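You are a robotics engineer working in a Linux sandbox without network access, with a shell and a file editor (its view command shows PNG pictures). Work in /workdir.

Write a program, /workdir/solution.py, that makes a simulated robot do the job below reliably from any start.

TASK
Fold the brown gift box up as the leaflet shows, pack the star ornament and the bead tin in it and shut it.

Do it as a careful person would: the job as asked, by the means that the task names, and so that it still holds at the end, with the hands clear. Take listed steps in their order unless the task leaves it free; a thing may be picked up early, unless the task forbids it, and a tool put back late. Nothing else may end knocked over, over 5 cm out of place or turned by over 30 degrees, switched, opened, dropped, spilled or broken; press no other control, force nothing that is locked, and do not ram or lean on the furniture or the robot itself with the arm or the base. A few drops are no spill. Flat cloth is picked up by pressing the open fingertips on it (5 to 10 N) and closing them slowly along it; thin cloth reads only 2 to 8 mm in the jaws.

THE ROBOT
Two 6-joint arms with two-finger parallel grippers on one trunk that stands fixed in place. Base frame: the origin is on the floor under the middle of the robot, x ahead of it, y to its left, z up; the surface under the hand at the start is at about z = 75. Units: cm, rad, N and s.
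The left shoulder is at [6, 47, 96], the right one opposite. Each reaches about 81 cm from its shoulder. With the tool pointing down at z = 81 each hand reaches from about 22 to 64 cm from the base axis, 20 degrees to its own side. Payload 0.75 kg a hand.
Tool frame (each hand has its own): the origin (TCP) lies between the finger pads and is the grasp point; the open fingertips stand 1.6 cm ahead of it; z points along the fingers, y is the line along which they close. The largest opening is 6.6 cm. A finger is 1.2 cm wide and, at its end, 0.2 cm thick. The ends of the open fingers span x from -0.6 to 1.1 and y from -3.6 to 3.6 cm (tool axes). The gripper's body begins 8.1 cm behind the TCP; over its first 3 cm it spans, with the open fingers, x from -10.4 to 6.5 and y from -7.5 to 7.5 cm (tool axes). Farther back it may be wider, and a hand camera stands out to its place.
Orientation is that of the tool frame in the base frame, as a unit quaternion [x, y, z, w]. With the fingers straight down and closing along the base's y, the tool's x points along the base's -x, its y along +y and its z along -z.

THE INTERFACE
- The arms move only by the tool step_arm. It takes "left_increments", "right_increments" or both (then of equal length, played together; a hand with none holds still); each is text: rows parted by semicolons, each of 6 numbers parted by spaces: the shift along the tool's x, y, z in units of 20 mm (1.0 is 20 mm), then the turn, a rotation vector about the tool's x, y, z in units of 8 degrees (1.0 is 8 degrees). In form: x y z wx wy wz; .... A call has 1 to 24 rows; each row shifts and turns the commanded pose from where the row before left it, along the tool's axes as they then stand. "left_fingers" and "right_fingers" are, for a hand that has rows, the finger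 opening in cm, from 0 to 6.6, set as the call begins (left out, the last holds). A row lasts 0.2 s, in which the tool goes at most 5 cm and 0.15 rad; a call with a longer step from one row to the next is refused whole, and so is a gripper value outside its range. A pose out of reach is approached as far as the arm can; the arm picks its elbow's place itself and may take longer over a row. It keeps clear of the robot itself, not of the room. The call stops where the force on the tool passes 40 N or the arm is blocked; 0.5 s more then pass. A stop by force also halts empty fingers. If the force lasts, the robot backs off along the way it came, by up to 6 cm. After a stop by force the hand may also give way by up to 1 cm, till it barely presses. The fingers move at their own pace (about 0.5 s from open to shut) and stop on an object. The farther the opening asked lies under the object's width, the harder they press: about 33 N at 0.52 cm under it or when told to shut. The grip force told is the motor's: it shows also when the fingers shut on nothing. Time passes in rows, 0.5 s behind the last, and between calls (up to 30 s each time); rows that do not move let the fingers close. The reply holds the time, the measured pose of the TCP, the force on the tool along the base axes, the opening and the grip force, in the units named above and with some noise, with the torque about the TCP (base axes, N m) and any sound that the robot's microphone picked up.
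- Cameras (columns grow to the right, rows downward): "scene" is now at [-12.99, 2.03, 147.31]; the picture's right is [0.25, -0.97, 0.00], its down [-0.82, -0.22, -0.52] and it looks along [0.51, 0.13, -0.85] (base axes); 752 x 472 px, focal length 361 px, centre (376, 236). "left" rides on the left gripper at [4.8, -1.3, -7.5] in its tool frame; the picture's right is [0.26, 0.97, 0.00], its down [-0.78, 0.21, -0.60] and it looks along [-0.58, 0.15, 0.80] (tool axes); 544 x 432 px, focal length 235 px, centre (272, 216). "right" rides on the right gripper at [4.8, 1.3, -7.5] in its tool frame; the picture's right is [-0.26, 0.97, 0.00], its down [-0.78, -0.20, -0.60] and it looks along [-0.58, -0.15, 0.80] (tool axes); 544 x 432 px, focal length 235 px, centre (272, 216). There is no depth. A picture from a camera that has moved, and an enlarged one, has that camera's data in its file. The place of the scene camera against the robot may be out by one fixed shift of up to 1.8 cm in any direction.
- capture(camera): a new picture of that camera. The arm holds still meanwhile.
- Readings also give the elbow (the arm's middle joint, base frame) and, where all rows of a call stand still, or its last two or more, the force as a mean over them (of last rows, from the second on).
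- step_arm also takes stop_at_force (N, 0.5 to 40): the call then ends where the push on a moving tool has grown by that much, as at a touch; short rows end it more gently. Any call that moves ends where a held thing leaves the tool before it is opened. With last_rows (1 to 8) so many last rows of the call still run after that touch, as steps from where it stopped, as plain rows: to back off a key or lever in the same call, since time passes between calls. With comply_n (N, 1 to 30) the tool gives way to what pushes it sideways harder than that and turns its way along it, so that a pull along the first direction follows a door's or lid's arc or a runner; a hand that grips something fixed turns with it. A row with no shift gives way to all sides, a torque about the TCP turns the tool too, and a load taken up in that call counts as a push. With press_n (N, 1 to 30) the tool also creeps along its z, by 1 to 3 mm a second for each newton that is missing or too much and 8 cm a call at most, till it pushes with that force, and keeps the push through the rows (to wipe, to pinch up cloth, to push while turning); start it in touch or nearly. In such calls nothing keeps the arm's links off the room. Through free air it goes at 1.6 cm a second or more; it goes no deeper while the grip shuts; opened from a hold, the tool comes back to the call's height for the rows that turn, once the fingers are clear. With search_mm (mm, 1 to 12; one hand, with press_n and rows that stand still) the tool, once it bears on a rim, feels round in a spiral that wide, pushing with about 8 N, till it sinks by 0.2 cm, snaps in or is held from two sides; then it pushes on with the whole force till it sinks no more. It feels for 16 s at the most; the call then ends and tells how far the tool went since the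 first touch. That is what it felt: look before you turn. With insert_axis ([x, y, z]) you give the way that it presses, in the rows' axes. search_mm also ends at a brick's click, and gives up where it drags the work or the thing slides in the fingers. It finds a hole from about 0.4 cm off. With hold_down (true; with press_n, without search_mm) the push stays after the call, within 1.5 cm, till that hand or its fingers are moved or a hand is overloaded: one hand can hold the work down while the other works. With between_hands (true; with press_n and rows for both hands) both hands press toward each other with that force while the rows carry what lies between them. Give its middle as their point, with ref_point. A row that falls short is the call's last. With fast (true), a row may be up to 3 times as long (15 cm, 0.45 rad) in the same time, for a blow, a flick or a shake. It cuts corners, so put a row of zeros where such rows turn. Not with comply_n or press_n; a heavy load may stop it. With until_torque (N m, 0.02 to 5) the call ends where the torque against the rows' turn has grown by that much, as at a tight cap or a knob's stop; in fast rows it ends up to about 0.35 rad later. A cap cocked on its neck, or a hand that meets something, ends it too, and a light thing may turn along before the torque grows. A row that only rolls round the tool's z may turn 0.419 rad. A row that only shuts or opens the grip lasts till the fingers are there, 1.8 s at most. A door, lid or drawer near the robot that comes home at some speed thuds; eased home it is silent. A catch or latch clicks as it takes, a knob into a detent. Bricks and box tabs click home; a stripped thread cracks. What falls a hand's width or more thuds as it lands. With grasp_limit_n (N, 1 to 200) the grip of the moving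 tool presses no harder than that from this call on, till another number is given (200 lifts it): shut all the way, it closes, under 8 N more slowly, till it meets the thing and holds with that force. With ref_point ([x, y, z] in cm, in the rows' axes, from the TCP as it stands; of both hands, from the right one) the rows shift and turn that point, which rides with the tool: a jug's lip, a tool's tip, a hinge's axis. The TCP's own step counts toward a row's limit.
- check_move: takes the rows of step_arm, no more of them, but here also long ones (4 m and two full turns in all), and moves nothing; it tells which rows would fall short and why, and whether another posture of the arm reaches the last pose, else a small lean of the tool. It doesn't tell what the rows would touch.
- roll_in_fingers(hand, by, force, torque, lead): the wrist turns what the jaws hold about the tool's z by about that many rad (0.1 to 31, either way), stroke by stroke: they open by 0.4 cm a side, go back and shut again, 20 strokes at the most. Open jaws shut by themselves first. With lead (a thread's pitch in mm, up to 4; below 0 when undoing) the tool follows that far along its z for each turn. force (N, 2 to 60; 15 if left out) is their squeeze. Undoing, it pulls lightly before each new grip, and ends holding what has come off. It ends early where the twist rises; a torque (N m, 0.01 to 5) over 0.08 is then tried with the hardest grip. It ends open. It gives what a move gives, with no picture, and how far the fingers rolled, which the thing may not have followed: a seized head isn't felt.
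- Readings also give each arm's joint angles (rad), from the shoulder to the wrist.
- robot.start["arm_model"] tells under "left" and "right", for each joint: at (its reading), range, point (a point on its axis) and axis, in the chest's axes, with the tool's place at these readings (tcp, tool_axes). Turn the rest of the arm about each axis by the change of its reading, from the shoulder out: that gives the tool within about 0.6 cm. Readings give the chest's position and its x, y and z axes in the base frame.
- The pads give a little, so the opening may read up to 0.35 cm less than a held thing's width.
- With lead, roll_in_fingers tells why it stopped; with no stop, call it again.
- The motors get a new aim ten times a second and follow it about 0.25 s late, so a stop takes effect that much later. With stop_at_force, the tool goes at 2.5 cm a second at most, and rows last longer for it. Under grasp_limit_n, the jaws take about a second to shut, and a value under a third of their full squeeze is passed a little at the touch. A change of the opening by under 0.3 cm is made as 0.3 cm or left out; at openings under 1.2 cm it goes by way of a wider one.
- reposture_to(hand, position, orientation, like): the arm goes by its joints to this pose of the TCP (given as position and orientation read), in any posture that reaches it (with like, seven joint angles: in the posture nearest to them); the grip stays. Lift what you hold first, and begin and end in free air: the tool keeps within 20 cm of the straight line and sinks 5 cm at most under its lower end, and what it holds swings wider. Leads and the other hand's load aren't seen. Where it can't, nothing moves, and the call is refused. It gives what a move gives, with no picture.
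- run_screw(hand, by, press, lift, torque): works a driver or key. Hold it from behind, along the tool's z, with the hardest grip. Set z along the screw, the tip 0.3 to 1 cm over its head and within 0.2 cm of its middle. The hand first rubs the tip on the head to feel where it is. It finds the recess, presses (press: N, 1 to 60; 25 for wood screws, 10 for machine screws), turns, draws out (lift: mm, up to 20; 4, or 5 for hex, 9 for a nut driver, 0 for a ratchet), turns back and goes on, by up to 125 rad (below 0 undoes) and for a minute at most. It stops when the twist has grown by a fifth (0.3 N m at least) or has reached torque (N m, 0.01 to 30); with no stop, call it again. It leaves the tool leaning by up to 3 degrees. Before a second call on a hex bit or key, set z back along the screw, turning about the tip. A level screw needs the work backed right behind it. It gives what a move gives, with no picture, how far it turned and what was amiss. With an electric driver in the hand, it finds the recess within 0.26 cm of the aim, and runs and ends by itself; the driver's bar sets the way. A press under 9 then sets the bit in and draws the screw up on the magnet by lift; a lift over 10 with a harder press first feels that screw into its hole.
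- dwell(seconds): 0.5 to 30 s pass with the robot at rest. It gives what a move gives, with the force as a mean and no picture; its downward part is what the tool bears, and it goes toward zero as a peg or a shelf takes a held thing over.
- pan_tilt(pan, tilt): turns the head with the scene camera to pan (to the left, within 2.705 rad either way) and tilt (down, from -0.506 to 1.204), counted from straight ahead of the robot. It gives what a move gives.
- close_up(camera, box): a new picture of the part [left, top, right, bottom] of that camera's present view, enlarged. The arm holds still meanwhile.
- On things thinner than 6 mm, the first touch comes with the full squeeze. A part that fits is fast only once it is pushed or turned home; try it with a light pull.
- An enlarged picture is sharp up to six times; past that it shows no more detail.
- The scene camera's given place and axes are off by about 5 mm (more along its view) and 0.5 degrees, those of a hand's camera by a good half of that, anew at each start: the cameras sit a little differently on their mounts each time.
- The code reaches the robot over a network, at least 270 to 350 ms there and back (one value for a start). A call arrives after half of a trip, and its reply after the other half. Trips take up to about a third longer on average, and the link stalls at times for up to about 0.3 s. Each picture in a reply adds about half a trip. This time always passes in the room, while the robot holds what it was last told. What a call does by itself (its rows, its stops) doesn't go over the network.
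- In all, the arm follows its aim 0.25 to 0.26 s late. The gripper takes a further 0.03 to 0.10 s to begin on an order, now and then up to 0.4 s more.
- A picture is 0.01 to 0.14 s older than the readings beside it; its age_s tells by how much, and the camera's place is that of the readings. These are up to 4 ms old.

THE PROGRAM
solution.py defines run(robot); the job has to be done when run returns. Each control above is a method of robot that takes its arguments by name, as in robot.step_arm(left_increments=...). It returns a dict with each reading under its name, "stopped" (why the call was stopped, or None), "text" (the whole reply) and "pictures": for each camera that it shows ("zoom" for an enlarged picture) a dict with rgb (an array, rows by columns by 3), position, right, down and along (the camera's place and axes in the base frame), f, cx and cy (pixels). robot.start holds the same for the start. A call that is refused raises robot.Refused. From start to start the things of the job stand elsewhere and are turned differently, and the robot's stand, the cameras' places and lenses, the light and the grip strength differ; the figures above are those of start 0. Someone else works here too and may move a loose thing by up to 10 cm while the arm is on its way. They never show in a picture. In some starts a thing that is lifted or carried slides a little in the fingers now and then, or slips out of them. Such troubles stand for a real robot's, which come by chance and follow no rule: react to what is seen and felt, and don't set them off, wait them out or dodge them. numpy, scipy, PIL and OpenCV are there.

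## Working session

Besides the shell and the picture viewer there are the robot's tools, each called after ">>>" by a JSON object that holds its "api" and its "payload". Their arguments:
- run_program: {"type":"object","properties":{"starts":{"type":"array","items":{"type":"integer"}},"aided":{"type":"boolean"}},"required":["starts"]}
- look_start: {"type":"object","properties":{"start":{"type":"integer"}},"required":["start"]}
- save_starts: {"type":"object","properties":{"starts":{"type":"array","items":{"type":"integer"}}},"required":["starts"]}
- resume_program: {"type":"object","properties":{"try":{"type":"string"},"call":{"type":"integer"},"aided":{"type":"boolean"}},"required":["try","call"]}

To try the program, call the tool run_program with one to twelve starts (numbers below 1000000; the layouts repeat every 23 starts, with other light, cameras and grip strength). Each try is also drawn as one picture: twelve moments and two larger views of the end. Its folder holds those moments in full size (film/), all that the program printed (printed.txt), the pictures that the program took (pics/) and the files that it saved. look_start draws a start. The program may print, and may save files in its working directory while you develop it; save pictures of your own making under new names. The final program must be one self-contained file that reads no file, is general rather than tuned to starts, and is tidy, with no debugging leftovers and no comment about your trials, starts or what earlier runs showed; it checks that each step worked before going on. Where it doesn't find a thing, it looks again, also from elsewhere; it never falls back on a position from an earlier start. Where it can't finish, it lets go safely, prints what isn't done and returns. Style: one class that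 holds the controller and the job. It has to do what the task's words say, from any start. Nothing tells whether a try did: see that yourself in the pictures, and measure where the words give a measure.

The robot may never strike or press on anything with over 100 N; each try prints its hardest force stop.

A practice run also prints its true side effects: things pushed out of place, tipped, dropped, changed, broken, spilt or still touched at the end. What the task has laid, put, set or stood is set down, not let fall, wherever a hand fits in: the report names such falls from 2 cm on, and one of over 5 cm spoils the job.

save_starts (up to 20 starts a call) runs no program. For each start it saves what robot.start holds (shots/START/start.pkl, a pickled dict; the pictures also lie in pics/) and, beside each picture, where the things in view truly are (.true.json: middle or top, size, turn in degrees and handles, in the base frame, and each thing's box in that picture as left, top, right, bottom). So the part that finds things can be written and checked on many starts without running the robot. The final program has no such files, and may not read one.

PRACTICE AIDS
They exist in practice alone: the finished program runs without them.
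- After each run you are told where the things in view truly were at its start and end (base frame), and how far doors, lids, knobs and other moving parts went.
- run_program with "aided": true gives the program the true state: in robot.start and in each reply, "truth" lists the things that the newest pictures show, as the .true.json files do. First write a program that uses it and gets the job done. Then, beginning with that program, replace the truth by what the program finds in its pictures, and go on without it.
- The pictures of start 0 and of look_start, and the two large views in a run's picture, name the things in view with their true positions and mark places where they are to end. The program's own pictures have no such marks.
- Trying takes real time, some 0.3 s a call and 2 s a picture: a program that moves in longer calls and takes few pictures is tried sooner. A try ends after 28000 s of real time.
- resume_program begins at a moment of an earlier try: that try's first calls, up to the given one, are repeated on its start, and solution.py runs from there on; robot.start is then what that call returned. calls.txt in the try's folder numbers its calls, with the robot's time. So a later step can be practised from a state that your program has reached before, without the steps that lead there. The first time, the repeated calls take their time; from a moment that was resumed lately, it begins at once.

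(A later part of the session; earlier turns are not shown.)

View /workdir/m.png

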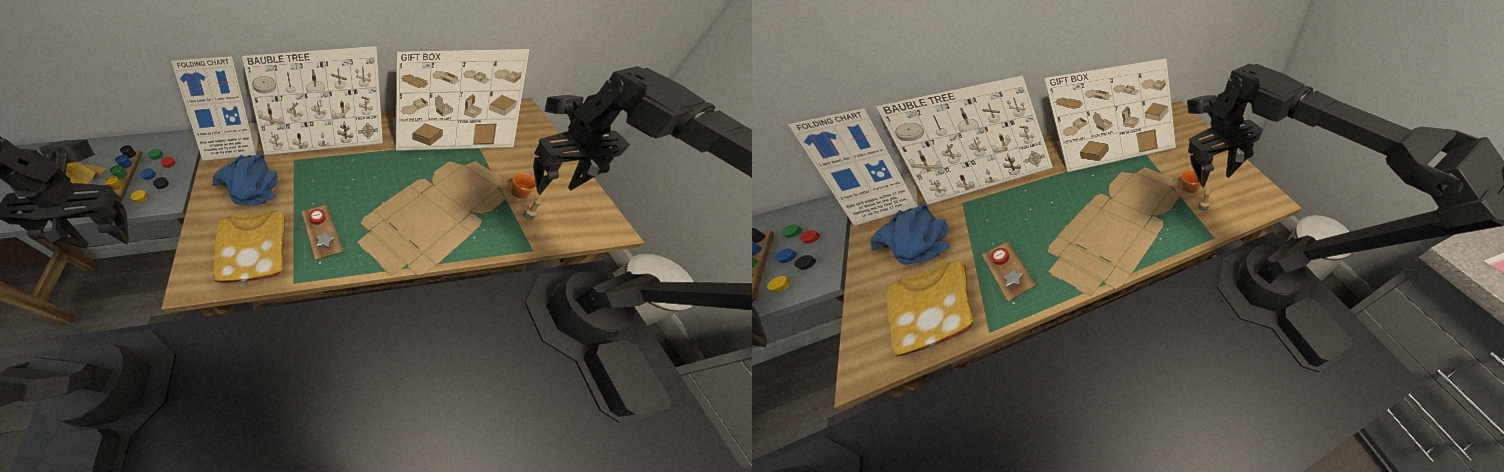

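```bash
cd /workdir; ls; wc -l src/*.py final.py
```

```text
__pycache__
arm.py
box.py
dev.py
devrun.py
dry
final.py
job.py
job2.py
job3.py
job4.py
job5.py
job6.py
job7.py
kin.py
lib.py
lib2.py
m.png
m2.png
old
pics
prim.py
probe.py
runs
shots
solution.py
src
start0
tools
vk.py
   297 src/a_geometry.py
   106 src/b2_pictures.py
   326 src/b_stages.py
   274 src/c_control.py
   263 src/d_vision.py
   124 src/e_planner.py
   465 src/f_job.py
  1855 final.py
  3710 total
```

```bash
cd /workdir; cat src/a_geometry.py src/b2_pictures.py
```

```text
"""Fold the gift box, pack the star ornament and the bead tin in it, and shut it.

Lengths are in cm, forces in N, joint angles in rad, all other angles in degrees.
Poses are 4x4 matrices. The box frame lies on the mat under the middle of the base,
its y toward the front wall. A tip frame lies between the ends of the fingers and has
the tool's axes, give or take a half turn. All paths are tip frames in the box frame.
"""
import re
from functools import partial
from types import SimpleNamespace as Record

import cv2
import numpy as np
from scipy.spatial.distance import cdist
from scipy.spatial.transform import Rotation

# ---------------------------------------------------------------------------- poses and margins

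BARRED = 20  # the cost of what cannot be done


def shift(x=0., y=0., z=0.):
    offset = np.stack(np.broadcast_arrays(x, y, z), -1)
    pose = np.tile(np.eye(4), offset.shape[:-1] + (1, 1))
    pose[..., :3, 3] = offset
    return pose


def sin(degrees):
    return np.sin(np.radians(degrees))


def cos(degrees):
    return np.cos(np.radians(degrees))


def turn(axis, degrees):
    i, j = (axis + 1) % 3, (axis + 2) % 3
    pose = np.tile(np.eye(4), np.shape(degrees) + (1, 1))
    pose[..., i, i] = pose[..., j, j] = cos(degrees)
    pose[..., j, i], pose[..., i, j] = sin(degrees), -sin(degrees)
    return pose


def rx(degrees):
    return turn(0, degrees)


def ry(degrees):
    return turn(1, degrees)


def rz(degrees):
    return turn(2, degrees)


def twist(offset, rotation_vector):
    pose = shift(*offset)
    pose[:3, :3] = Rotation.from_rotvec(rotation_vector).as_matrix()
    return pose


def rotation_between(a, b):
    return Rotation.from_matrix(a[:3, :3].T @ b[:3, :3]).as_rotvec()


def blend(a, b, part):
    pose = a @ twist((0, 0, 0), part * rotation_between(a, b))
    pose[:3, 3] += part * (b[:3, 3] - a[:3, 3])
    return pose


def inverse(pose):
    return np.linalg.inv(pose)


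def apply(pose, points):
    return np.asarray(points, float) @ np.swapaxes(pose[..., :3, :3], -1, -2) + pose[..., None, :3, 3]


def unit(vectors):
    return vectors / (np.linalg.norm(vectors, axis=-1, keepdims=True) + 1e-9)


def grid(*axes):
    return np.stack([axis.ravel() for axis in np.meshgrid(*axes, indexing='ij')], -1).astype(float)


def lying(places, height):
    """The poses of things that lie at (x, y, yaw)."""
    return shift(places[..., 0], places[..., 1], height) @ rz(places[..., 2])


def place_of(pose):
    return np.array([pose[0, 3], pose[1, 3], np.degrees(np.arctan2(pose[1, 0], pose[0, 0]))])


def block(low, high, pose=np.eye(4)):
    return inverse(pose), np.array(low, float), np.array(high, float)


def clearance(centres, radii, blocks):
    """The least gap between a set of balls (the last axis but one) and any of the blocks."""
    points, gap = centres.reshape(-1, 3).T, np.full(centres.size // 3, 99.)
    for frame, low, high in blocks:
        beyond = np.abs(frame[:3, :3] @ points + (frame[:3, 3] - (low + high) / 2)[:, None]) - (high - low)[:, None] / 2
        gap = np.minimum(gap, np.linalg.norm(np.maximum(beyond, 0), axis=0) + np.minimum(beyond.max(0), 0))
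    return (gap.reshape(centres.shape[:-1]) - radii).min(-1)


def shortfall(value, wanted):
    """A cost that rises as a margin sinks below what is wanted, and jumps where it is gone."""
    return 3 * np.clip(1 - value / wanted, 0, 1) ** 2 + np.where(value < 0, BARRED - 10 * value / wanted, 0)


# ---------------------------------------------------------------------------- the robot

HANDS = ('left', 'right')
SHOULDER = {'left': np.array([6., 47., 96.]), 'right': np.array([6., -47., 96.])}
UPPER_ARM, FOREARM, HAND_LENGTH, CRANK = 30.585, 30., 19.98, .1958
JOINT_RANGE = np.array([(-3.05, 3.05), (-1.81, 1.22), (.2, 3.1), (-3.05, 3.05), (.24, 2.199), (-3.05, 3.05)])
JOINT_STIFFNESS = np.array([95, 230, 180, 55, 80, 20]) * 100.  # N cm per rad
WIDE = 6.6
DOWN = ry(180)
TIP_TO_TOOL = shift(-.38, 0, -1.6)
TIP_HALF_WIDTH = .53
PARKED = {'left': shift(26, 42, 104) @ DOWN, 'right': shift(26, -42, 104) @ DOWN}
# Balls (x, y, z, radius) in the tool frame that enclose the gripper's body and a shut finger.
BODY = np.array([(0, y, -9.6, 2) for y in (-6, -3, 0, 3, 6)]
                + [(4.8, 0, -7.7, 2), (-4, 0, -10.5, 2.6), (-8, 0, -10.5, 2.6),
                   (0, 0, -13, 3), (0, 0, -16.5, 3.3), (0, 0, -20, 3.5)])
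FINGER = np.array([(.3, .7, -6, 1.6), (.3, .5, -3.5, 1.1), (.35, .3, -1.2, .8), (.38, .1, 1, .6)])
FOREARM_RADIUS = 3.8
ARM_GUARD = 1.5  # the robot lets the balls of two arms come no nearer


def forward(hand, joints):
    """The frames of the six joints, then that of the tool."""
    q = np.moveaxis(np.degrees(joints), -1, 0)
    crank = np.degrees(CRANK)
    links = (shift(*SHOULDER[hand]) @ rz(q[0]), ry(q[1] + crank), shift(z=UPPER_ARM) @ ry(q[2] - crank),
             shift(z=FOREARM) @ rz(q[3]), ry(q[4]), rz(q[5]), shift(z=HAND_LENGTH))
    frames = [links[0]]
    for link in links[1:]:
        frames.append(frames[-1] @ link)
    return frames


def joint_axes(hand, joints):
    frames = forward(hand, joints)
    axes = [frame[:3, axis] for frame, axis in zip(frames, (2, 1, 1, 2, 1, 2))]
    return np.array([frame[:3, 3] for frame in frames[:6]]), np.array(axes)


def backward(hand, tool):
    """The joint angles for a tool pose, and by how much the arm could still stretch."""
    wrist = tool[..., :3, 3] - HAND_LENGTH * tool[..., :3, 2] - SHOULDER[hand]
    span = np.linalg.norm(wrist, axis=-1)
    slack = UPPER_ARM + FOREARM - span
    span = np.clip(span, 1, UPPER_ARM + FOREARM - 1e-6)
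    slope = np.arctan2(np.hypot(wrist[..., 0], wrist[..., 1]), wrist[..., 2])
    upper = slope - np.arccos((UPPER_ARM ** 2 + span ** 2 - FOREARM ** 2) / (2 * UPPER_ARM * span))
    fore = slope + np.arccos((FOREARM ** 2 + span ** 2 - UPPER_ARM ** 2) / (2 * FOREARM * span))
    waist = np.arctan2(wrist[..., 1], wrist[..., 0])
    x, y, z = np.moveaxis(tool[..., :3, :3], (-2, -1), (0, 1))
    x, y = np.cos(waist) * x + np.sin(waist) * y, np.cos(waist) * y - np.sin(waist) * x
    x, z = np.cos(fore) * x - np.sin(fore) * z, np.sin(fore) * x + np.cos(fore) * z
    return np.stack([waist, upper - CRANK, fore - upper + CRANK, np.arctan2(y[2], x[2]),
                     np.arccos(np.clip(z[2], -1, 1)), np.arctan2(z[1], -z[0])], -1), slack


def joint_margin(joints):
    """How far the joints are from their stops and the wrist from being straight; the elbow counts as slack."""
    margins = np.minimum(joints - JOINT_RANGE[:, 0], JOINT_RANGE[:, 1] - joints)
    return np.min([margins[..., joint] for joint in (0, 1, 3, 4, 5)], 0)


def increments(poses):
    """The rows of step_arm that lead from each pose to the next."""
    rows = (np.r_[(inverse(a) @ b)[:3, 3] / 2, np.degrees(rotation_between(a, b)) / 8] for a, b in zip(poses, poses[1:]))
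    return ';'.join(' '.join(f'{number:.5f}' for number in row) for row in rows)


def hand_balls(opening):
    finger = FINGER + (0, opening / 2, 0, 0)
    return np.vstack([BODY, np.stack([finger, finger * (1, -1, 1, 1)], 1).reshape(-1, 4)])


def arm_balls(hand, tool, opening):
    """The centres and radii of balls that enclose a hand and its forearm."""
    balls = hand_balls(opening)
    elbow, wrist = (frame[..., None, :3, 3] for frame in forward(hand, backward(hand, tool)[0])[2:4])
    forearm = wrist + (elbow - wrist) * np.linspace(.2, 1, 5)[:, None]
    return np.concatenate([forearm, apply(tool, balls[:, :3])], -2), np.r_[[FOREARM_RADIUS] * 5, balls[:, 3]]


def arm_gaps(mine, theirs):
    """The least gap between each of one arm's paths and each of the other's, both given as balls."""
    (centres, radii), (others, other_radii) = mine, theirs
    gaps = []
    for path in centres:
        distances = cdist(path.reshape(-1, 3), others.reshape(-1, 3)).reshape(path.shape[:2] + others.shape[:3])
        gaps.append(((distances.min(0) - radii[:, None, None, None]).min(0) - other_radii).min((1, 2)))
    return np.array(gaps)


# ---------------------------------------------------------------------------- the box

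MAT_HEIGHT, CARD = 75., .3
TABLE = block((0, -199, 0), (199, 199, MAT_HEIGHT))
SIDES = {'right': -1, 'left': 1}


def box_panels():
    """Each panel has its hinge on its own x axis and runs out along y; `end` is the way of x toward its free end."""
    panels = {}

    def add(name, parent, heading, distance, outline, end=0):
        outline = np.array(outline, float)
        outline = outline * (end, 1) if end else np.vstack([outline, outline[::-1] * (-1, 1)])
        panels[name] = Record(parent=parent, hinge=rz(heading) @ shift(y=distance), end=end,
                              outline=outline[::end or 1], length=outline[:, 1].max(),
                              chain=(panels[parent].chain if parent else ()) + (name,))

    add('base', None, 0, 0, [(7.65, -8.15), (7.65, 8.15)])
    add('front', 'base', 0, 8.15, [(7.65, 0), (7.8, .45), (7.8, 5.11)])
    add('top', 'front', 0, 5.11, [(7.35, 0), (7.35, .68)])
    add('inner', 'top', 0, .68, [(7.35, 0), (7.1, 4.88), (5.85, 4.88), (5.7, 5.18), (2.55, 5.18), (2.4, 4.88)])
    add('back', 'base', 180, 8.15, [(7.65, 0), (7.65, 5.11)])
    add('lid', 'back', 0, 5.11, [(7.25, 0), (7.25, 15.24)])
    add('flap', 'lid', 0, 15.24, [(6.8, 0), (5.6, 4.17)])
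    for side, sign in SIDES.items():
        add(f'{side} side', 'base', -90 * sign, 7.65, [(7.83, 0), (7.83, 5.12)])
        add(f'{side} front ear', f'{side} side', 90 * sign, 7.82,
            [(.28, 0), (4.9, 0), (4.9, 4.08), (3.85, 6.01), (.28, 6.01)], sign)
        add(f'{side} back ear', f'{side} side', -90 * sign, 7.82,
            [(.28, 0), (4.9, 0), (4.9, 3.78), (3.9, 5.7), (.28, 5.7)], -sign)
        add(f'{side} wing', 'lid', 90 * sign, 7.18,
            [(.54, 0), (14.54, 0), (12.81, 4.44), (5.19, 4.44), (3.24, 3.37), (1.69, 2.17), (.7, 1.02)], sign)
    return panels


PANELS = box_panels()
NAMES = list(PANELS)
# OUTLINES holds the corners of all panels; CARRIES[i, j] tells whether crease j moves panel i.
OUTLINES = np.array([np.pad(p.outline, ((0, 12 - len(p.outline)), (0, 0)), 'edge') for p in PANELS.values()])
CARRIES = np.array([[name in panel.chain for name in NAMES] for panel in PANELS.values()])


def carried_by(creases):
    return CARRIES[:, [NAMES.index(name) for name in creases]].any(1)


def panel_frame(name, shape):
    """The frame of a panel in the box frame; `shape` holds the angles of the creases."""
    frame = shift(z=CARD / 2)
    for link in PANELS[name].chain[1:]:
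        frame = frame @ PANELS[link].hinge @ rx(shape.get(link, 0.))
    return frame


def panel_frames(shape):
    frames = {'base': shift(z=CARD / 2)}
    for name in NAMES[1:]:
        frames[name] = frames[PANELS[name].parent] @ PANELS[name].hinge @ rx(shape.get(name, 0.))
    return np.array(list(frames.values()))


def panel_blocks(shape, pose=np.eye(4), but=()):
    return [block((*panel.outline.min(0), -CARD / 2), (*panel.outline.max(0), CARD / 2), pose @ frame)
            for (name, panel), frame in zip(PANELS.items(), panel_frames(shape)) if name not in but]


def outline_pieces(length=1.5):
    """The outlines of all panels, cut into short straight pieces."""
    pieces = []
    for index, (name, panel) in enumerate(PANELS.items()):
        hinges = [inverse(child.hinge) for child in PANELS.values() if child.parent == name]
        hinges += [np.eye(4)] if panel.parent else []
        for start, end in zip(panel.outline, np.roll(panel.outline, -1, 0)):
            size = np.linalg.norm(end - start)
            count = round(size / length) or int(size > .6)
            for k in range(count):
                centre = np.r_[start + (end - start) * (k + .5) / count, 0]
                crease = any(abs(apply(hinge, [centre])[0, 1]) < .1 for hinge in hinges)
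                pieces.append((index, centre, np.r_[end - start, 0] / size, size / count, crease))
    panel, centre, along, size, crease = map(np.array, zip(*pieces))
    return Record(panel=panel, centre=centre, along=along, outward=np.cross(along, (0, 0, 1)), size=size, crease=crease)


PIECES = outline_pieces()


def rim_points(shape, inset=0.):
    """Points along the outlines of the panels, in the box frame."""
    points = PIECES.centre - inset * PIECES.outward
    return apply(panel_frames(shape)[PIECES.panel], points[:, None])[:, 0]


# ---------------------------------------------------------------------------- pictures

# The outlines of the open fingers' ends in the right hand's picture, and the middles of their tips in the tool frame.
FINGER_OUTLINES = np.array([[(150, 211), (191, 185), (200, 203), (192, 245)], [(385, 149), (342, 146), (342, 168), (362, 206)]], float)
FINGER_TIPS = np.array([(.38, -3.33, 1.6), (.38, 3.33, 1.6)])


def ramp(values, zero, one):
    return np.clip((values - zero) / (one - zero), 0, 1)


def develop(camera, picture):
    """A picture's geometry, and maps of its brightness and of the colours that matter."""
    rgb = cv2.GaussianBlur(picture['rgb'].astype(np.float32), (0, 0), .7) + 4
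    red, green, blue = np.moveaxis(np.log(rgb), -1, 0)
    warm, yellow = red - green, red - blue
    grey = ramp(np.abs(warm), .24, .16) * ramp(np.abs(yellow), .3, .2)
    robot = cv2.morphologyEx(((grey > .5) | (rgb.max(-1) < 36)).astype(np.uint8), cv2.MORPH_OPEN, np.ones((5, 5)))
    pose = shift(*picture['position'])
    pose[:3, :3] = np.column_stack([picture[axis] for axis in ('right', 'down', 'along')])
    return Record(camera=camera, pose=pose, focus=picture['f'], centre=np.array([picture['cx'], picture['cy']]) - .5,
                  size=rgb.shape[1::-1], light=rgb.mean(-1), warmth=rgb[..., 0] - rgb[..., 1],
                  card=ramp(yellow, .18, .28) * ramp(warm, -.08, .02) * ramp(warm, .55, .42),
                  green=ramp(warm, -.14, -.26) * ramp(green - blue, -.05, .05),
                  silver=grey * ramp(rgb.mean(-1), 70, 105), red=ramp(warm, .4, .6) * ramp(green - blue, .45, .3),
                  open=1 - cv2.dilate(robot, np.ones((7, 7))).astype(np.float32))


def project(view, to_camera, points):
    local = apply(to_camera, points)
    return view.centre + view.focus * local[..., :2] / np.maximum(local[..., 2:], .01)


def sample(image, seen):
    if not seen.size:
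        return np.zeros(seen.shape[:-1], np.float32)
    flat = np.clip(seen, -9, 9999).astype(np.float32).reshape(len(seen), -1, 2)
    return cv2.remap(image, flat, None, cv2.INTER_LINEAR).reshape(seen.shape[:-1])


def clip_near(outline, near=1.):
    """The part of a polygon that lies in front of the camera."""
    kept = []
    for a, b in zip(outline, np.roll(outline, -1, 0)):
        if a[2] > near:
            kept.append(a)
        if (a[2] > near) != (b[2] > near):
            kept.append(a + (b - a) * (near - a[2]) / (b[2] - a[2]))
    return np.array(kept)


def first_hit(frames, eye, points, own):
    """How far behind each point its line of sight first meets another panel than its own."""
    to_panel = inverse(frames)
    start, end = apply(to_panel, [eye]), apply(to_panel, points)
    part = (np.sign(start[..., 2]) * CARD / 2 - start[..., 2]) / (end[..., 2] - start[..., 2] + 1e-9)
    x, y = np.moveaxis((start + (end - start) * part[..., None])[..., None, :2], -1, 0)
    a, b = OUTLINES[:, None], np.roll(OUTLINES, -1, 1)[:, None]
    crossed = ((a[..., 1] > y) != (b[..., 1] > y)) & (
        x < a[..., 0] + (b[..., 0] - a[..., 0]) * (y - a[..., 1]) / (b[..., 1] - a[..., 1] + 1e-9))
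    hit = (crossed.sum(-1) % 2 == 1) & (part > 0) & (np.arange(len(frames))[:, None] != own)
    return np.where(hit, (part - 1) * np.linalg.norm(points - eye, axis=1), np.inf).min(0)


def edge_scores(view, seen, bare, cut_face):
    """How much each line of pixels looks like the outer edge of a piece of card.

    Against the mat the colour tells. Against other card only the shading does, at both rims of the cut face.
    """
    light, warmth, card, unmasked = (sample(image, seen).mean(-1) for image in (view.light, view.warmth, view.card, view.open))
    level = np.roll(light, 1, 1) + np.roll(light, -1, 1) + 20
    colour = np.maximum(0, (np.roll(warmth, 1, 1) - np.roll(warmth, -1, 1)) / level / .14)
    shade = np.abs(np.roll(light, 1, 1) - np.roll(light, -1, 1)) / level
    shade = shade / (shade + .035) * (1 - np.minimum(colour, 1)) * np.roll(card, 2, 1)
    inner_rim = np.take_along_axis(shade, np.maximum(np.arange(shade.shape[1]) - cut_face, 0), 1)
    score = np.where(bare[:, None], np.maximum(colour, .3 * (shade + inner_rim)), .6 * (shade + inner_rim)) * (unmasked > .9)
    score[:, :3] = score[:, -1:] = 0
    return score


def camera_mount(view):
    """The pose of a hand's camera in the tool frame, from where it shows the open fingers."""
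    mirror = 1 if view.camera == 'right' else -1
    along = unit(np.array([-.5765, -.153 * mirror, .8027]))
    down = unit(np.cross(along, (-.2565 * mirror, .9665, 0)))
    mount = shift(4.82, 1.29 * mirror, -7.45)
    mount[:3, :3] = np.column_stack([np.cross(down, along), down, along])
    brightness, rows, sides = np.ascontiguousarray(np.log(view.light[:, ::mirror] + 6)), [], []
    for outline, tip in zip(FINGER_OUTLINES, FINGER_TIPS * (1, mirror, 1)):
        rim = np.linspace(outline[:-1], outline[1:], 14)[2:-2]
        normal = unit(np.diff(outline, axis=0))[:, ::-1] * (1, -1)
        normal *= np.sign(((rim[0] - outline.mean(0)) * normal).sum(1))[:, None]
        offset = np.zeros(2)
        for span, step in ((22, 1), (1, .2)):
            offsets = offset + grid(*[np.arange(-span, span + .01, step)] * 2)[:, None, None]
            contrast = sample(brightness, offsets + rim + 1.5 * normal) - sample(brightness, offsets + rim - 1.5 * normal)
            offset = offsets[np.clip(contrast, 0, 1.2).mean((1, 2)).argmax(), 0, 0]
        column, row = outline[1:3].mean(0) + offset
        seen = (np.array([column if mirror > 0 else view.size[0] - 1 - column, row]) - view.centre) / view.focus
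        ray = unit(mount[:3, :3] @ np.r_[seen, 1])
        rows.append(np.eye(3) - np.outer(ray, ray))
        sides.append(rows[-1] @ tip)
    mount[:3, 3] += np.clip(np.linalg.solve(sum(rows), sum(sides)) - mount[:3, 3], -.7, .7)
    return mount
```

```bash
cd /workdir; cat src/b_stages.py
```

```text
# ---------------------------------------------------------------------------- the things to pack

BOARD_HEIGHT, THING_HEIGHT = .6, 1.7


def ring(radius, count, phase=0.):
    angles = phase + np.arange(count) * 360 / count
    return np.stack([radius * cos(angles), radius * sin(angles), np.full(count, THING_HEIGHT)], -1)


def marks(on, off):
    """Points of a top face that have the thing's colour and points that have not, with their weights."""
    on, off = np.vstack(on), np.vstack(off)
    return np.vstack([on, off]), np.r_[np.full(len(on), 1 / len(on)), np.full(len(off), -1 / len(off))]


# A point of the star lies on its y axis. `middle` is where the jaws meet, `seat` is the place in the box.
THINGS = {
    'star ornament': Record(
        colour='silver', turns=np.arange(0, 360, 72), middle=.55, width=(3.7, 5.7), seat=-3.3,
        marks=marks([ring(2.4, 5, 90), ring(1.9, 5, 81), ring(1.9, 5, 99), ring(1.2, 5, 126), ring(.6, 5)],
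                    [ring(1.9, 5, 126), ring(2.4, 5, 74), ring(2.4, 5, 106), ring(3.2, 10, 90), ring(2.7, 5, 126)])),
    'bead tin': Record(
        colour='red', turns=np.arange(0, 180, 20), middle=0., width=(4.1, 5.2), seat=3.3,
        marks=marks([ring(1.85, 16), ring(2.2, 16, 11)], [ring(1.3, 16), ring(2.7, 16, 11)])),
}

# ---------------------------------------------------------------------------- the hands' paths
#
# A path function gives tip frames. Its `way` holds the free choices (where along an edge, how far to
# lean), as single numbers when the path is run and as arrays when the planner weighs all of them.

CREASES = {'right side': rz(90) @ shift(y=7.65), 'left side': rz(-90) @ shift(y=7.65), 'inner': shift(y=13.5)}
LENGTHS = {'right side': 5.12, 'left side': 5.12, 'inner': 5.32}
ROLLED = ('front', 'top', 'inner')
EAR_BEND, WING_BEND, SIDE_BEND = 148, 158, 141
CURL = [(0, 8, 37), (0, 14, 46), (0, 18, 58), (0, 19, 72), (0, 19, 87)]
RAISE = [(12, 15, 79), (24, 15, 67), (36, 15, 55), (48, 15, 43)]
# The front, top and inner angles, the tool's lean, the jaws' opening, the push inward and downward.
ROLL = [(50, 3, 52, 45, 5.6, 0, 0), (68, 5, 58, 42, 5.6, 1, 0), (82, 6, 64, 34, 5.6, 1, 1), (87, 8, 78, 24, 5.6, 0, 2),
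        (88, 10, 95, 15, 5.4, 0, 3), (88, 11, 112, 9, 3.3, 0, 3), (88, 13, 128, 4, 2.7, 0, 3),
        (89, 17, 138, 0, 2.1, 0, 2), (90, 35, 130, 0, 1.6, 0, 2), (90, 55, 125, 0, .9, 0, 0)]
# The tilt of the whole box, then the back, lid and flap angles.
TILT = 25
ERECT = [(0, back, 8, -7) for back in np.linspace(45, 91, 24)]
CREASE_LID = [(0, 85, 22, 0), (0, 72, 45, 0), (0, 66, 55, 0), (0, 52, 28, 0)]
FOLD_FLAP = [(0, 41, 11, 30), (0, 39, 8, 60), (0, 36, 3, 90), (0, 33, 0, 120)]
LIFT_LID = [(0, 40, 4, 95), (0, 52, 8, 75), (0, 66, 10, 66)]
# The back and lid angles, how far up the lid the finger bears, the hand's slope and its push.
SWING = [(62, 12, 8.5, 23, 1.5), (78, 16, 6, 24, 2.5), (90, 18, 4.4, 24, 4), (91, 28, 4, 23, 6),
         (91, 40, 3.8, 30, 6), (91, 50, 3.7, 35, 5), (91, 60, 3.7, 40, 5)]
SWING_JAWS, TUCK_JAWS, TUCK_BEND, TUCK_SLOPE = 5.4, 3.4, 102, 50


def down(force):
    return np.array([0., 0., -force])


def face(angle):
    """The normal of a panel that has risen by this much from the front of the box; negative angles are for its back."""
    return np.array([0., -sin(angle), cos(angle)])


def pointing(lean, finger=0.):
    """Fingers down, the hand leaning toward x; the origin is at the finger that stands at y = `finger`."""
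    return ry(lean) @ DOWN @ shift(y=-finger)


def back_off(tip, distance):
    return tip @ shift(z=-distance)


def above(tip, height):
    return shift(z=height) @ tip


def astride(name, way, across, height, roll=0., finger=0.):
    """The jaws square to a crease of the flat card, one finger `across` beyond it."""
    corner = shift(z=TIP_HALF_WIDTH * np.abs(sin(way.lean)))
    return CREASES[name] @ shift(way.along, across, height) @ rx(roll) @ corner @ pointing(way.lean, finger)


def clasp(name, shape, along, out, lean, skew=0.):
    """The jaws on both faces of a panel."""
    return panel_frame(name, shape) @ shift(along, out) @ rx(skew - 90) @ pointing(lean)


def side_grip(name, way, angle, out=3.):
    return clasp(name, {name: angle}, way.along, out, way.lean, min(0, 133 - angle))


def ear_grip(name, way, angle, side=86.):
    """The jaws come down on an ear as if its side stood nearly upright, which it then will."""
    ear = PANELS[name]
    tip, upright = (clasp(name, {name: angle, ear.parent: slope}, 2.9 * ear.end, 3.4, ear.end * (90 + way.lean))
                    for slope in (side, max(side, 86)))
    return shift(*(tip - upright)[..., :3, 3].T) @ upright


def inner_grip(way, angles, out=3.2):
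    shape = dict(zip(ROLLED, angles))
    return clasp('inner', shape, way.along, out, way.lean, max(0, 45 - sum(angles)))


def front_push(way, angle, out=4.4):
    return panel_frame('front', {'front': angle}) @ shift(way.along, out, -.25) @ rx(-angle - 45) @ pointing(way.lean)


def rolling(way, front, top, inner, lean, opening, *_):
    """The inner finger on the inner wall, the outer one in front of the front wall."""
    contact = panel_frame('inner', dict(front=front, top=top, inner=inner)) @ shift(way.along, 3.7, -CARD / 2)
    return contact @ rx(-front - top - inner - lean) @ pointing(way.lean, -opening / 2)


def over_ears(way, shape):
    """The open jaws on the sloping corners of both back ears."""
    corners = []
    for side in ('left', 'right'):
        name = f'{side} back ear'
        slope = np.linspace((3.9 * PANELS[name].end, 5.7, 0), (4.9 * PANELS[name].end, 3.78, 0), 40)
        slope = apply(panel_frame(name, shape), slope)
        corners.append(slope[np.abs(np.abs(slope[:, 0]) - 3.4).argmin()])
    return shift(*np.mean(corners, 0)) @ rx(way.lean) @ rz(90) @ DOWN


def finger_on(way, height):
    """Shut fingers on a spot, the hand leaning toward a heading and spun about its axis."""
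    return (shift(way.x, way.y, height) @ rz(way.heading) @ ry(way.lean) @ rz(way.spin - way.heading) @ DOWN)


def front_grip(way, height=2.):
    return back_off(shift(way.along, 7.82, 2) @ pointing(way.lean), height - 2)


def tilted(tilt):
    """The box tipped up on its front edge."""
    return shift(y=8.3) @ rx(-tilt) @ shift(y=-8.3)


def lowering(back=0., lid=0., flap=0.):
    """The box sinks back from its tilt while the flap stays up, which begins to raise the back wall."""
    tilt = max(0, TILT - back - .8 * lid)
    return [(tilt * (1 - k), back - 2 + (47 - back) * k, lid + (8 - lid) * min(1, 3 * k), flap - (7 + flap) * min(1, 4 * k))
            for k in np.linspace(0, 1, 24)]


def flap_grip(way, tilt, back, lid, flap):
    return tilted(tilt) @ clasp('flap', dict(back=back, lid=lid, flap=flap), way.along, 1.8, way.lean)


def wing_grip(name, way, shape, angle):
    end = PANELS[name].end
    return clasp(name, {**shape, name: angle}, 11.5 * end, 3.25, end * (90 - way.lean))


def thing_grip(thing, way, height=.35):
    """In the frame of the thing."""
    corner = height + TIP_HALF_WIDTH * np.abs(sin(way.lean))
    return rz(way.turn) @ shift(0, thing.middle, corner) @ pointing(way.lean)


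def seated(thing, way, height=0.):
    return shift(thing.seat, -.2, CARD + height) @ rz(way.heading - way.turn) @ thing_grip(thing, way)


def top_press(way):
    return shift(way.along, 7.35, 5.6) @ rz(way.spin) @ DOWN


def front_press(way):
    return shift(way.along, 7.6, 5.55) @ rz(way.heading) @ rx(-50) @ DOWN


def lid_push(way, back, lid, out, slope, *_, gap=0.):
    """The upper finger on the lid, the lower one behind the back wall."""
    contact = panel_frame('lid', dict(back=back, lid=lid)) @ shift(0, out, -CARD / 2 - gap)
    return shift(*contact[:3, 3]) @ rx(90 - slope) @ pointing(way.lean, SWING_JAWS / 2)


def tucking(way, name, lid, flap, out, slope=TUCK_SLOPE, gap=0.):
    """The lower finger on the flap, or the upper one on the lid."""
    contact = panel_frame(name, dict(back=90, lid=lid, flap=flap)) @ shift(0, out, -CARD / 2 - gap)
    finger = TUCK_JAWS / 2 if name == 'flap' else -TUCK_JAWS / 2
    return shift(*contact[:3, 3]) @ rx(slope - 90) @ pointing(way.lean, finger)


def tuck_force(lid, flap, out, rest):
    """The push that bends the flap from its rest; it aims at the lid's hinge, so that the lid stays."""
    frame = panel_frame('flap', dict(back=90, lid=lid, flap=flap))
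    aim = unit(panel_frame('lid', dict(back=90))[:3, 3] - apply(frame, [(0, out, 0)])[0])
    return aim * .42 * max(0, flap - rest) / out / (aim @ frame[:3, 2])


# ---------------------------------------------------------------------------- the stages of the job


def task(path, cost, shape=None, touched=(), opening=1., slack=.5, **choices):
    """One hand's part in a stage: the tool frames of every way to do it, and what each costs by itself.

    The hand has to keep clear of a box of this `shape`, and to keep `slack` of its reach in reserve.
    """
    choices['flip'] = (0, 180)
    values = grid(*choices.values())
    ways = Record(**dict(zip(choices, values.T)))
    tools = np.stack([tip @ rz(ways.flip) @ TIP_TO_TOOL for tip in path(ways)], 1)
    costs = cost(ways) + shortfall((apply(tools, BODY[:, :3])[..., 2] - BODY[:, 3]).min((1, 2)) - .5, 2.5)
    if shape is not None:
        balls = hand_balls(opening)[:-2]
        gap = clearance(apply(tools, balls[:, :3]), balls[:, 3], panel_blocks(shape, but=touched)).min(-1)
        costs += 3 * np.maximum(0, .9 - gap) + 10 * (gap < -.3)
    return Record(names=list(choices), values=values, tools=tools, costs=costs, opening=opening, slack=slack)


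def way_of(task, lead, option):
    return Record(hand=HANDS[lead], index=(lead, option), **dict(zip(task.names, task.values[option])))


def plain(way):
    return np.abs(way.lean) / 25 + np.abs(getattr(way, 'along', 0)) / 12


def leans(limit, step=10):
    return np.arange(-limit, limit + 1, step)


def pressing(shape, xs, ys, height=CARD, slack=1., spins=(0, 45, 90, 135)):
    """A shut hand that bears on the card."""
    return task(lambda way: [back_off(finger_on(way, height), 3), finger_on(way, height)],
                lambda way: way.lean / 35 + np.abs(way.x) / 30, shape, ('base',), 0, slack,
                x=xs, y=ys, lean=(4, 20, 34, 46), heading=range(0, 360, 45), spin=spins)


def holding_front(tilt=0):
    return task(lambda way: [front_grip(way, 6.5), front_grip(way), tilted(tilt) @ front_grip(way)], plain,
                along=(-4, 0, 4), lean=leans(40))


def carrying(name, angle):
    return task(lambda way: [side_grip(name, way, angle, 6.5), side_grip(name, way, angle)], plain,
                along=(-3, 0, 3), lean=leans(40, 20))


def fetching(thing, pose, shape=None):
    """Take a thing that lies at a pose in the box frame and, if the box's shape is given, set it down in the box."""
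    def path(way):
        grip = pose @ thing_grip(thing, way)
        return [back_off(grip, 7), grip, above(grip, 6.2)] + ([seated(thing, way, 6.3), seated(thing, way)] if shape else [])

    return task(path, plain, shape, ('base',), 5.8, turn=thing.turns, lean=leans(40), heading=range(0, 360, 30))


def ear_task(name, shape):
    return task(lambda way: [back_off(ear_grip(name, way, shape.get(name, 0), 78), 4.6)]
                + [ear_grip(name, way, angle) for angle in np.linspace(shape.get(name, 0), EAR_BEND, 7)]
                + [back_off(ear_grip(name, way, 86), 4)], plain, lean=leans(24, 6))


def pinch_task(name, along, lean):
    return task(lambda way: [astride(name, way, 2, 5)] + [astride(name, way, -.5, .3, roll, -2.8) for roll in (-3, 20, 40)],
                plain, opening=6, slack=1.2, along=along, lean=lean)


def job_stages():
    """The stages in their order, each with the shape that the box then has and the tasks of the hands.

    One hand leads with the first task. The other does the second meanwhile, and a third once the first has ended.
    """
    stages, shape = {}, {}

    def add(key, *tasks, then=None):
        stages[key] = Record(shape=dict(shape), tasks=tasks, used=np.zeros((2, len(tasks[0].costs))))
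        shape.update(then or {})

    for name in ('right side', 'left side'):
        choices = dict(along=(-6, -3, 0, 3, 6), lean=leans(30, 7.5))
        add(('pinch', name), pinch_task(name, **choices), then={name: 80})
        add(('bend', name), task(lambda way: [side_grip(name, way, angle, 2.5) for angle in np.linspace(82, SIDE_BEND, 5)],
                                 plain, **choices))
    for name in ('right back ear', 'left back ear'):
        add(('ear', name), ear_task(name, shape), pressing(shape, (-4, 4), (5, 11, 17)), then={name: 85})
    add(('pinch', 'inner'), pinch_task('inner', (-1.2, 0, 1.2), leans(30, 7.5)), then=dict(top=3, inner=30))
    for name in ('right front ear', 'left front ear'):
        add(('ear', name), ear_task(name, shape), pressing(shape, (-4, 4), (-22, -15, -3, 11)), then={name: 85})
    choices = dict(along=(-1, 0, 1), lean=leans(40, 8))
    add(('curl',), task(lambda way: [inner_grip(way, (0, 3, 30), 7)] + [inner_grip(way, k) for k in CURL[:3]], plain, **choices),
        then=dict(top=18, inner=58))
    add(('raise',), task(lambda way: [inner_grip(way, k) for k in (CURL[2], CURL[-1], RAISE[1], RAISE[-1])], plain, **choices),
        pressing(shape, (-3, 0, 3), (-4, 0)), then=dict(front=26, top=3, inner=52))
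    add(('push',), task(lambda way: [front_push(way, 15, 8)] + [front_push(way, angle) for angle in (15, 50, 86)], plain,
                        along=(-4, 0, 4), lean=leans(40)),
        pressing(shape, (-3, 0, 3), (-4, 0)), then=dict(front=49))
    add(('roll',), task(lambda way: [shift(y=2.5) @ rolling(way, *ROLL[0])] + [rolling(way, *k) for k in ROLL[1::2]], plain,
                        opening=3, along=(-5, -2.5, 0, 2.5, 5), lean=leans(40)),
        task(lambda way: [above(over_ears(way, shape), 3), over_ears(way, shape)], plain, opening=WIDE, slack=1.5,
             lean=(-10, 0, 10, 20, 30)),
        pressing(None, (-6, -4, 4, 6), (7.5,), 5.8, 2.5, (45, 90, 135)),
        then={'front': 90, 'top': 90, 'inner': 90, 'right side': 90, 'left side': 90})
    for name in ('right back ear', 'left back ear'):
        add(('ear again', name), ear_task(name, shape), holding_front())
    add(('back',), task(lambda way: [back_off(flap_grip(way, *lowering()[0]), 7)]
                        + [flap_grip(way, *k) for k in lowering()[::7] + ERECT[11::12] + CREASE_LID[1:]], plain,
                        along=(-3, 0, 3), lean=leans(40)),
        holding_front(TILT), then=dict(back=41, lid=12))
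    for name in ('right wing', 'left wing'):
        add(('wing', name), task(lambda way: [back_off(wing_grip(name, way, shape, 0), 4)]
                                 + [wing_grip(name, way, shape, angle) for angle in np.linspace(0, WING_BEND, 7)]
                                 + [back_off(wing_grip(name, way, shape, 90), 4)], lambda way: np.abs(way.lean - 24) / 12,
                                 shape, (name, 'flap', 'lid'), lean=(14, 19, 24, 30, 36)),
            holding_front(), then={name: 90})
    add(('flap',), task(lambda way: [back_off(flap_grip(way, 0, 41, 11, -9), 5), flap_grip(way, 0, 41, 11, -9)]
                        + [flap_grip(way, *k) for k in FOLD_FLAP + LIFT_LID[-1:]] + [back_off(flap_grip(way, 0, 44, 12, 68), 4)], plain,
                        {**shape, 'back': 35, 'lid': 5}, ('flap',), .3, along=(-4, -2, 0, 2, 4), lean=leans(40, 8)),
        holding_front(), then=dict(back=39, lid=13, flap=65))
    for name, thing in THINGS.items():
        add(('seat', name), task(lambda way: [seated(thing, way), seated(thing, way, 6)], plain, shape, ('base',), 5.8,
                                 turn=(0,), lean=leans(40), heading=range(0, 360, 30)))
    add(('shut',), task(lambda way: [back_off(lid_push(way, 37, 13, 11.5, 18, gap=1.2), 2.5)] + [lid_push(way, *k) for k in SWING[::2]], plain,
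                        opening=SWING_JAWS, lean=leans(40)),
        task(lambda way: [top_press(way), front_press(way), shift(0, 4, 7) @ front_press(way)],
             lambda way: np.abs(way.heading) / 25, opening=0, along=(0,), heading=leans(30, 15), spin=(-60, 60)),
        task(lambda way: [back_off(tucking(way, 'flap', 50, 65, 2.3), 3), tucking(way, 'flap', 50, TUCK_BEND, 2.3),
                          tucking(way, 'flap', 80, TUCK_BEND, 2.5), tucking(way, 'lid', 81, 0, 12.9, 75),
                          tucking(way, 'lid', 88, 0, 12.9, 75)], plain, opening=TUCK_JAWS, lean=leans(30)))
    return stages
```

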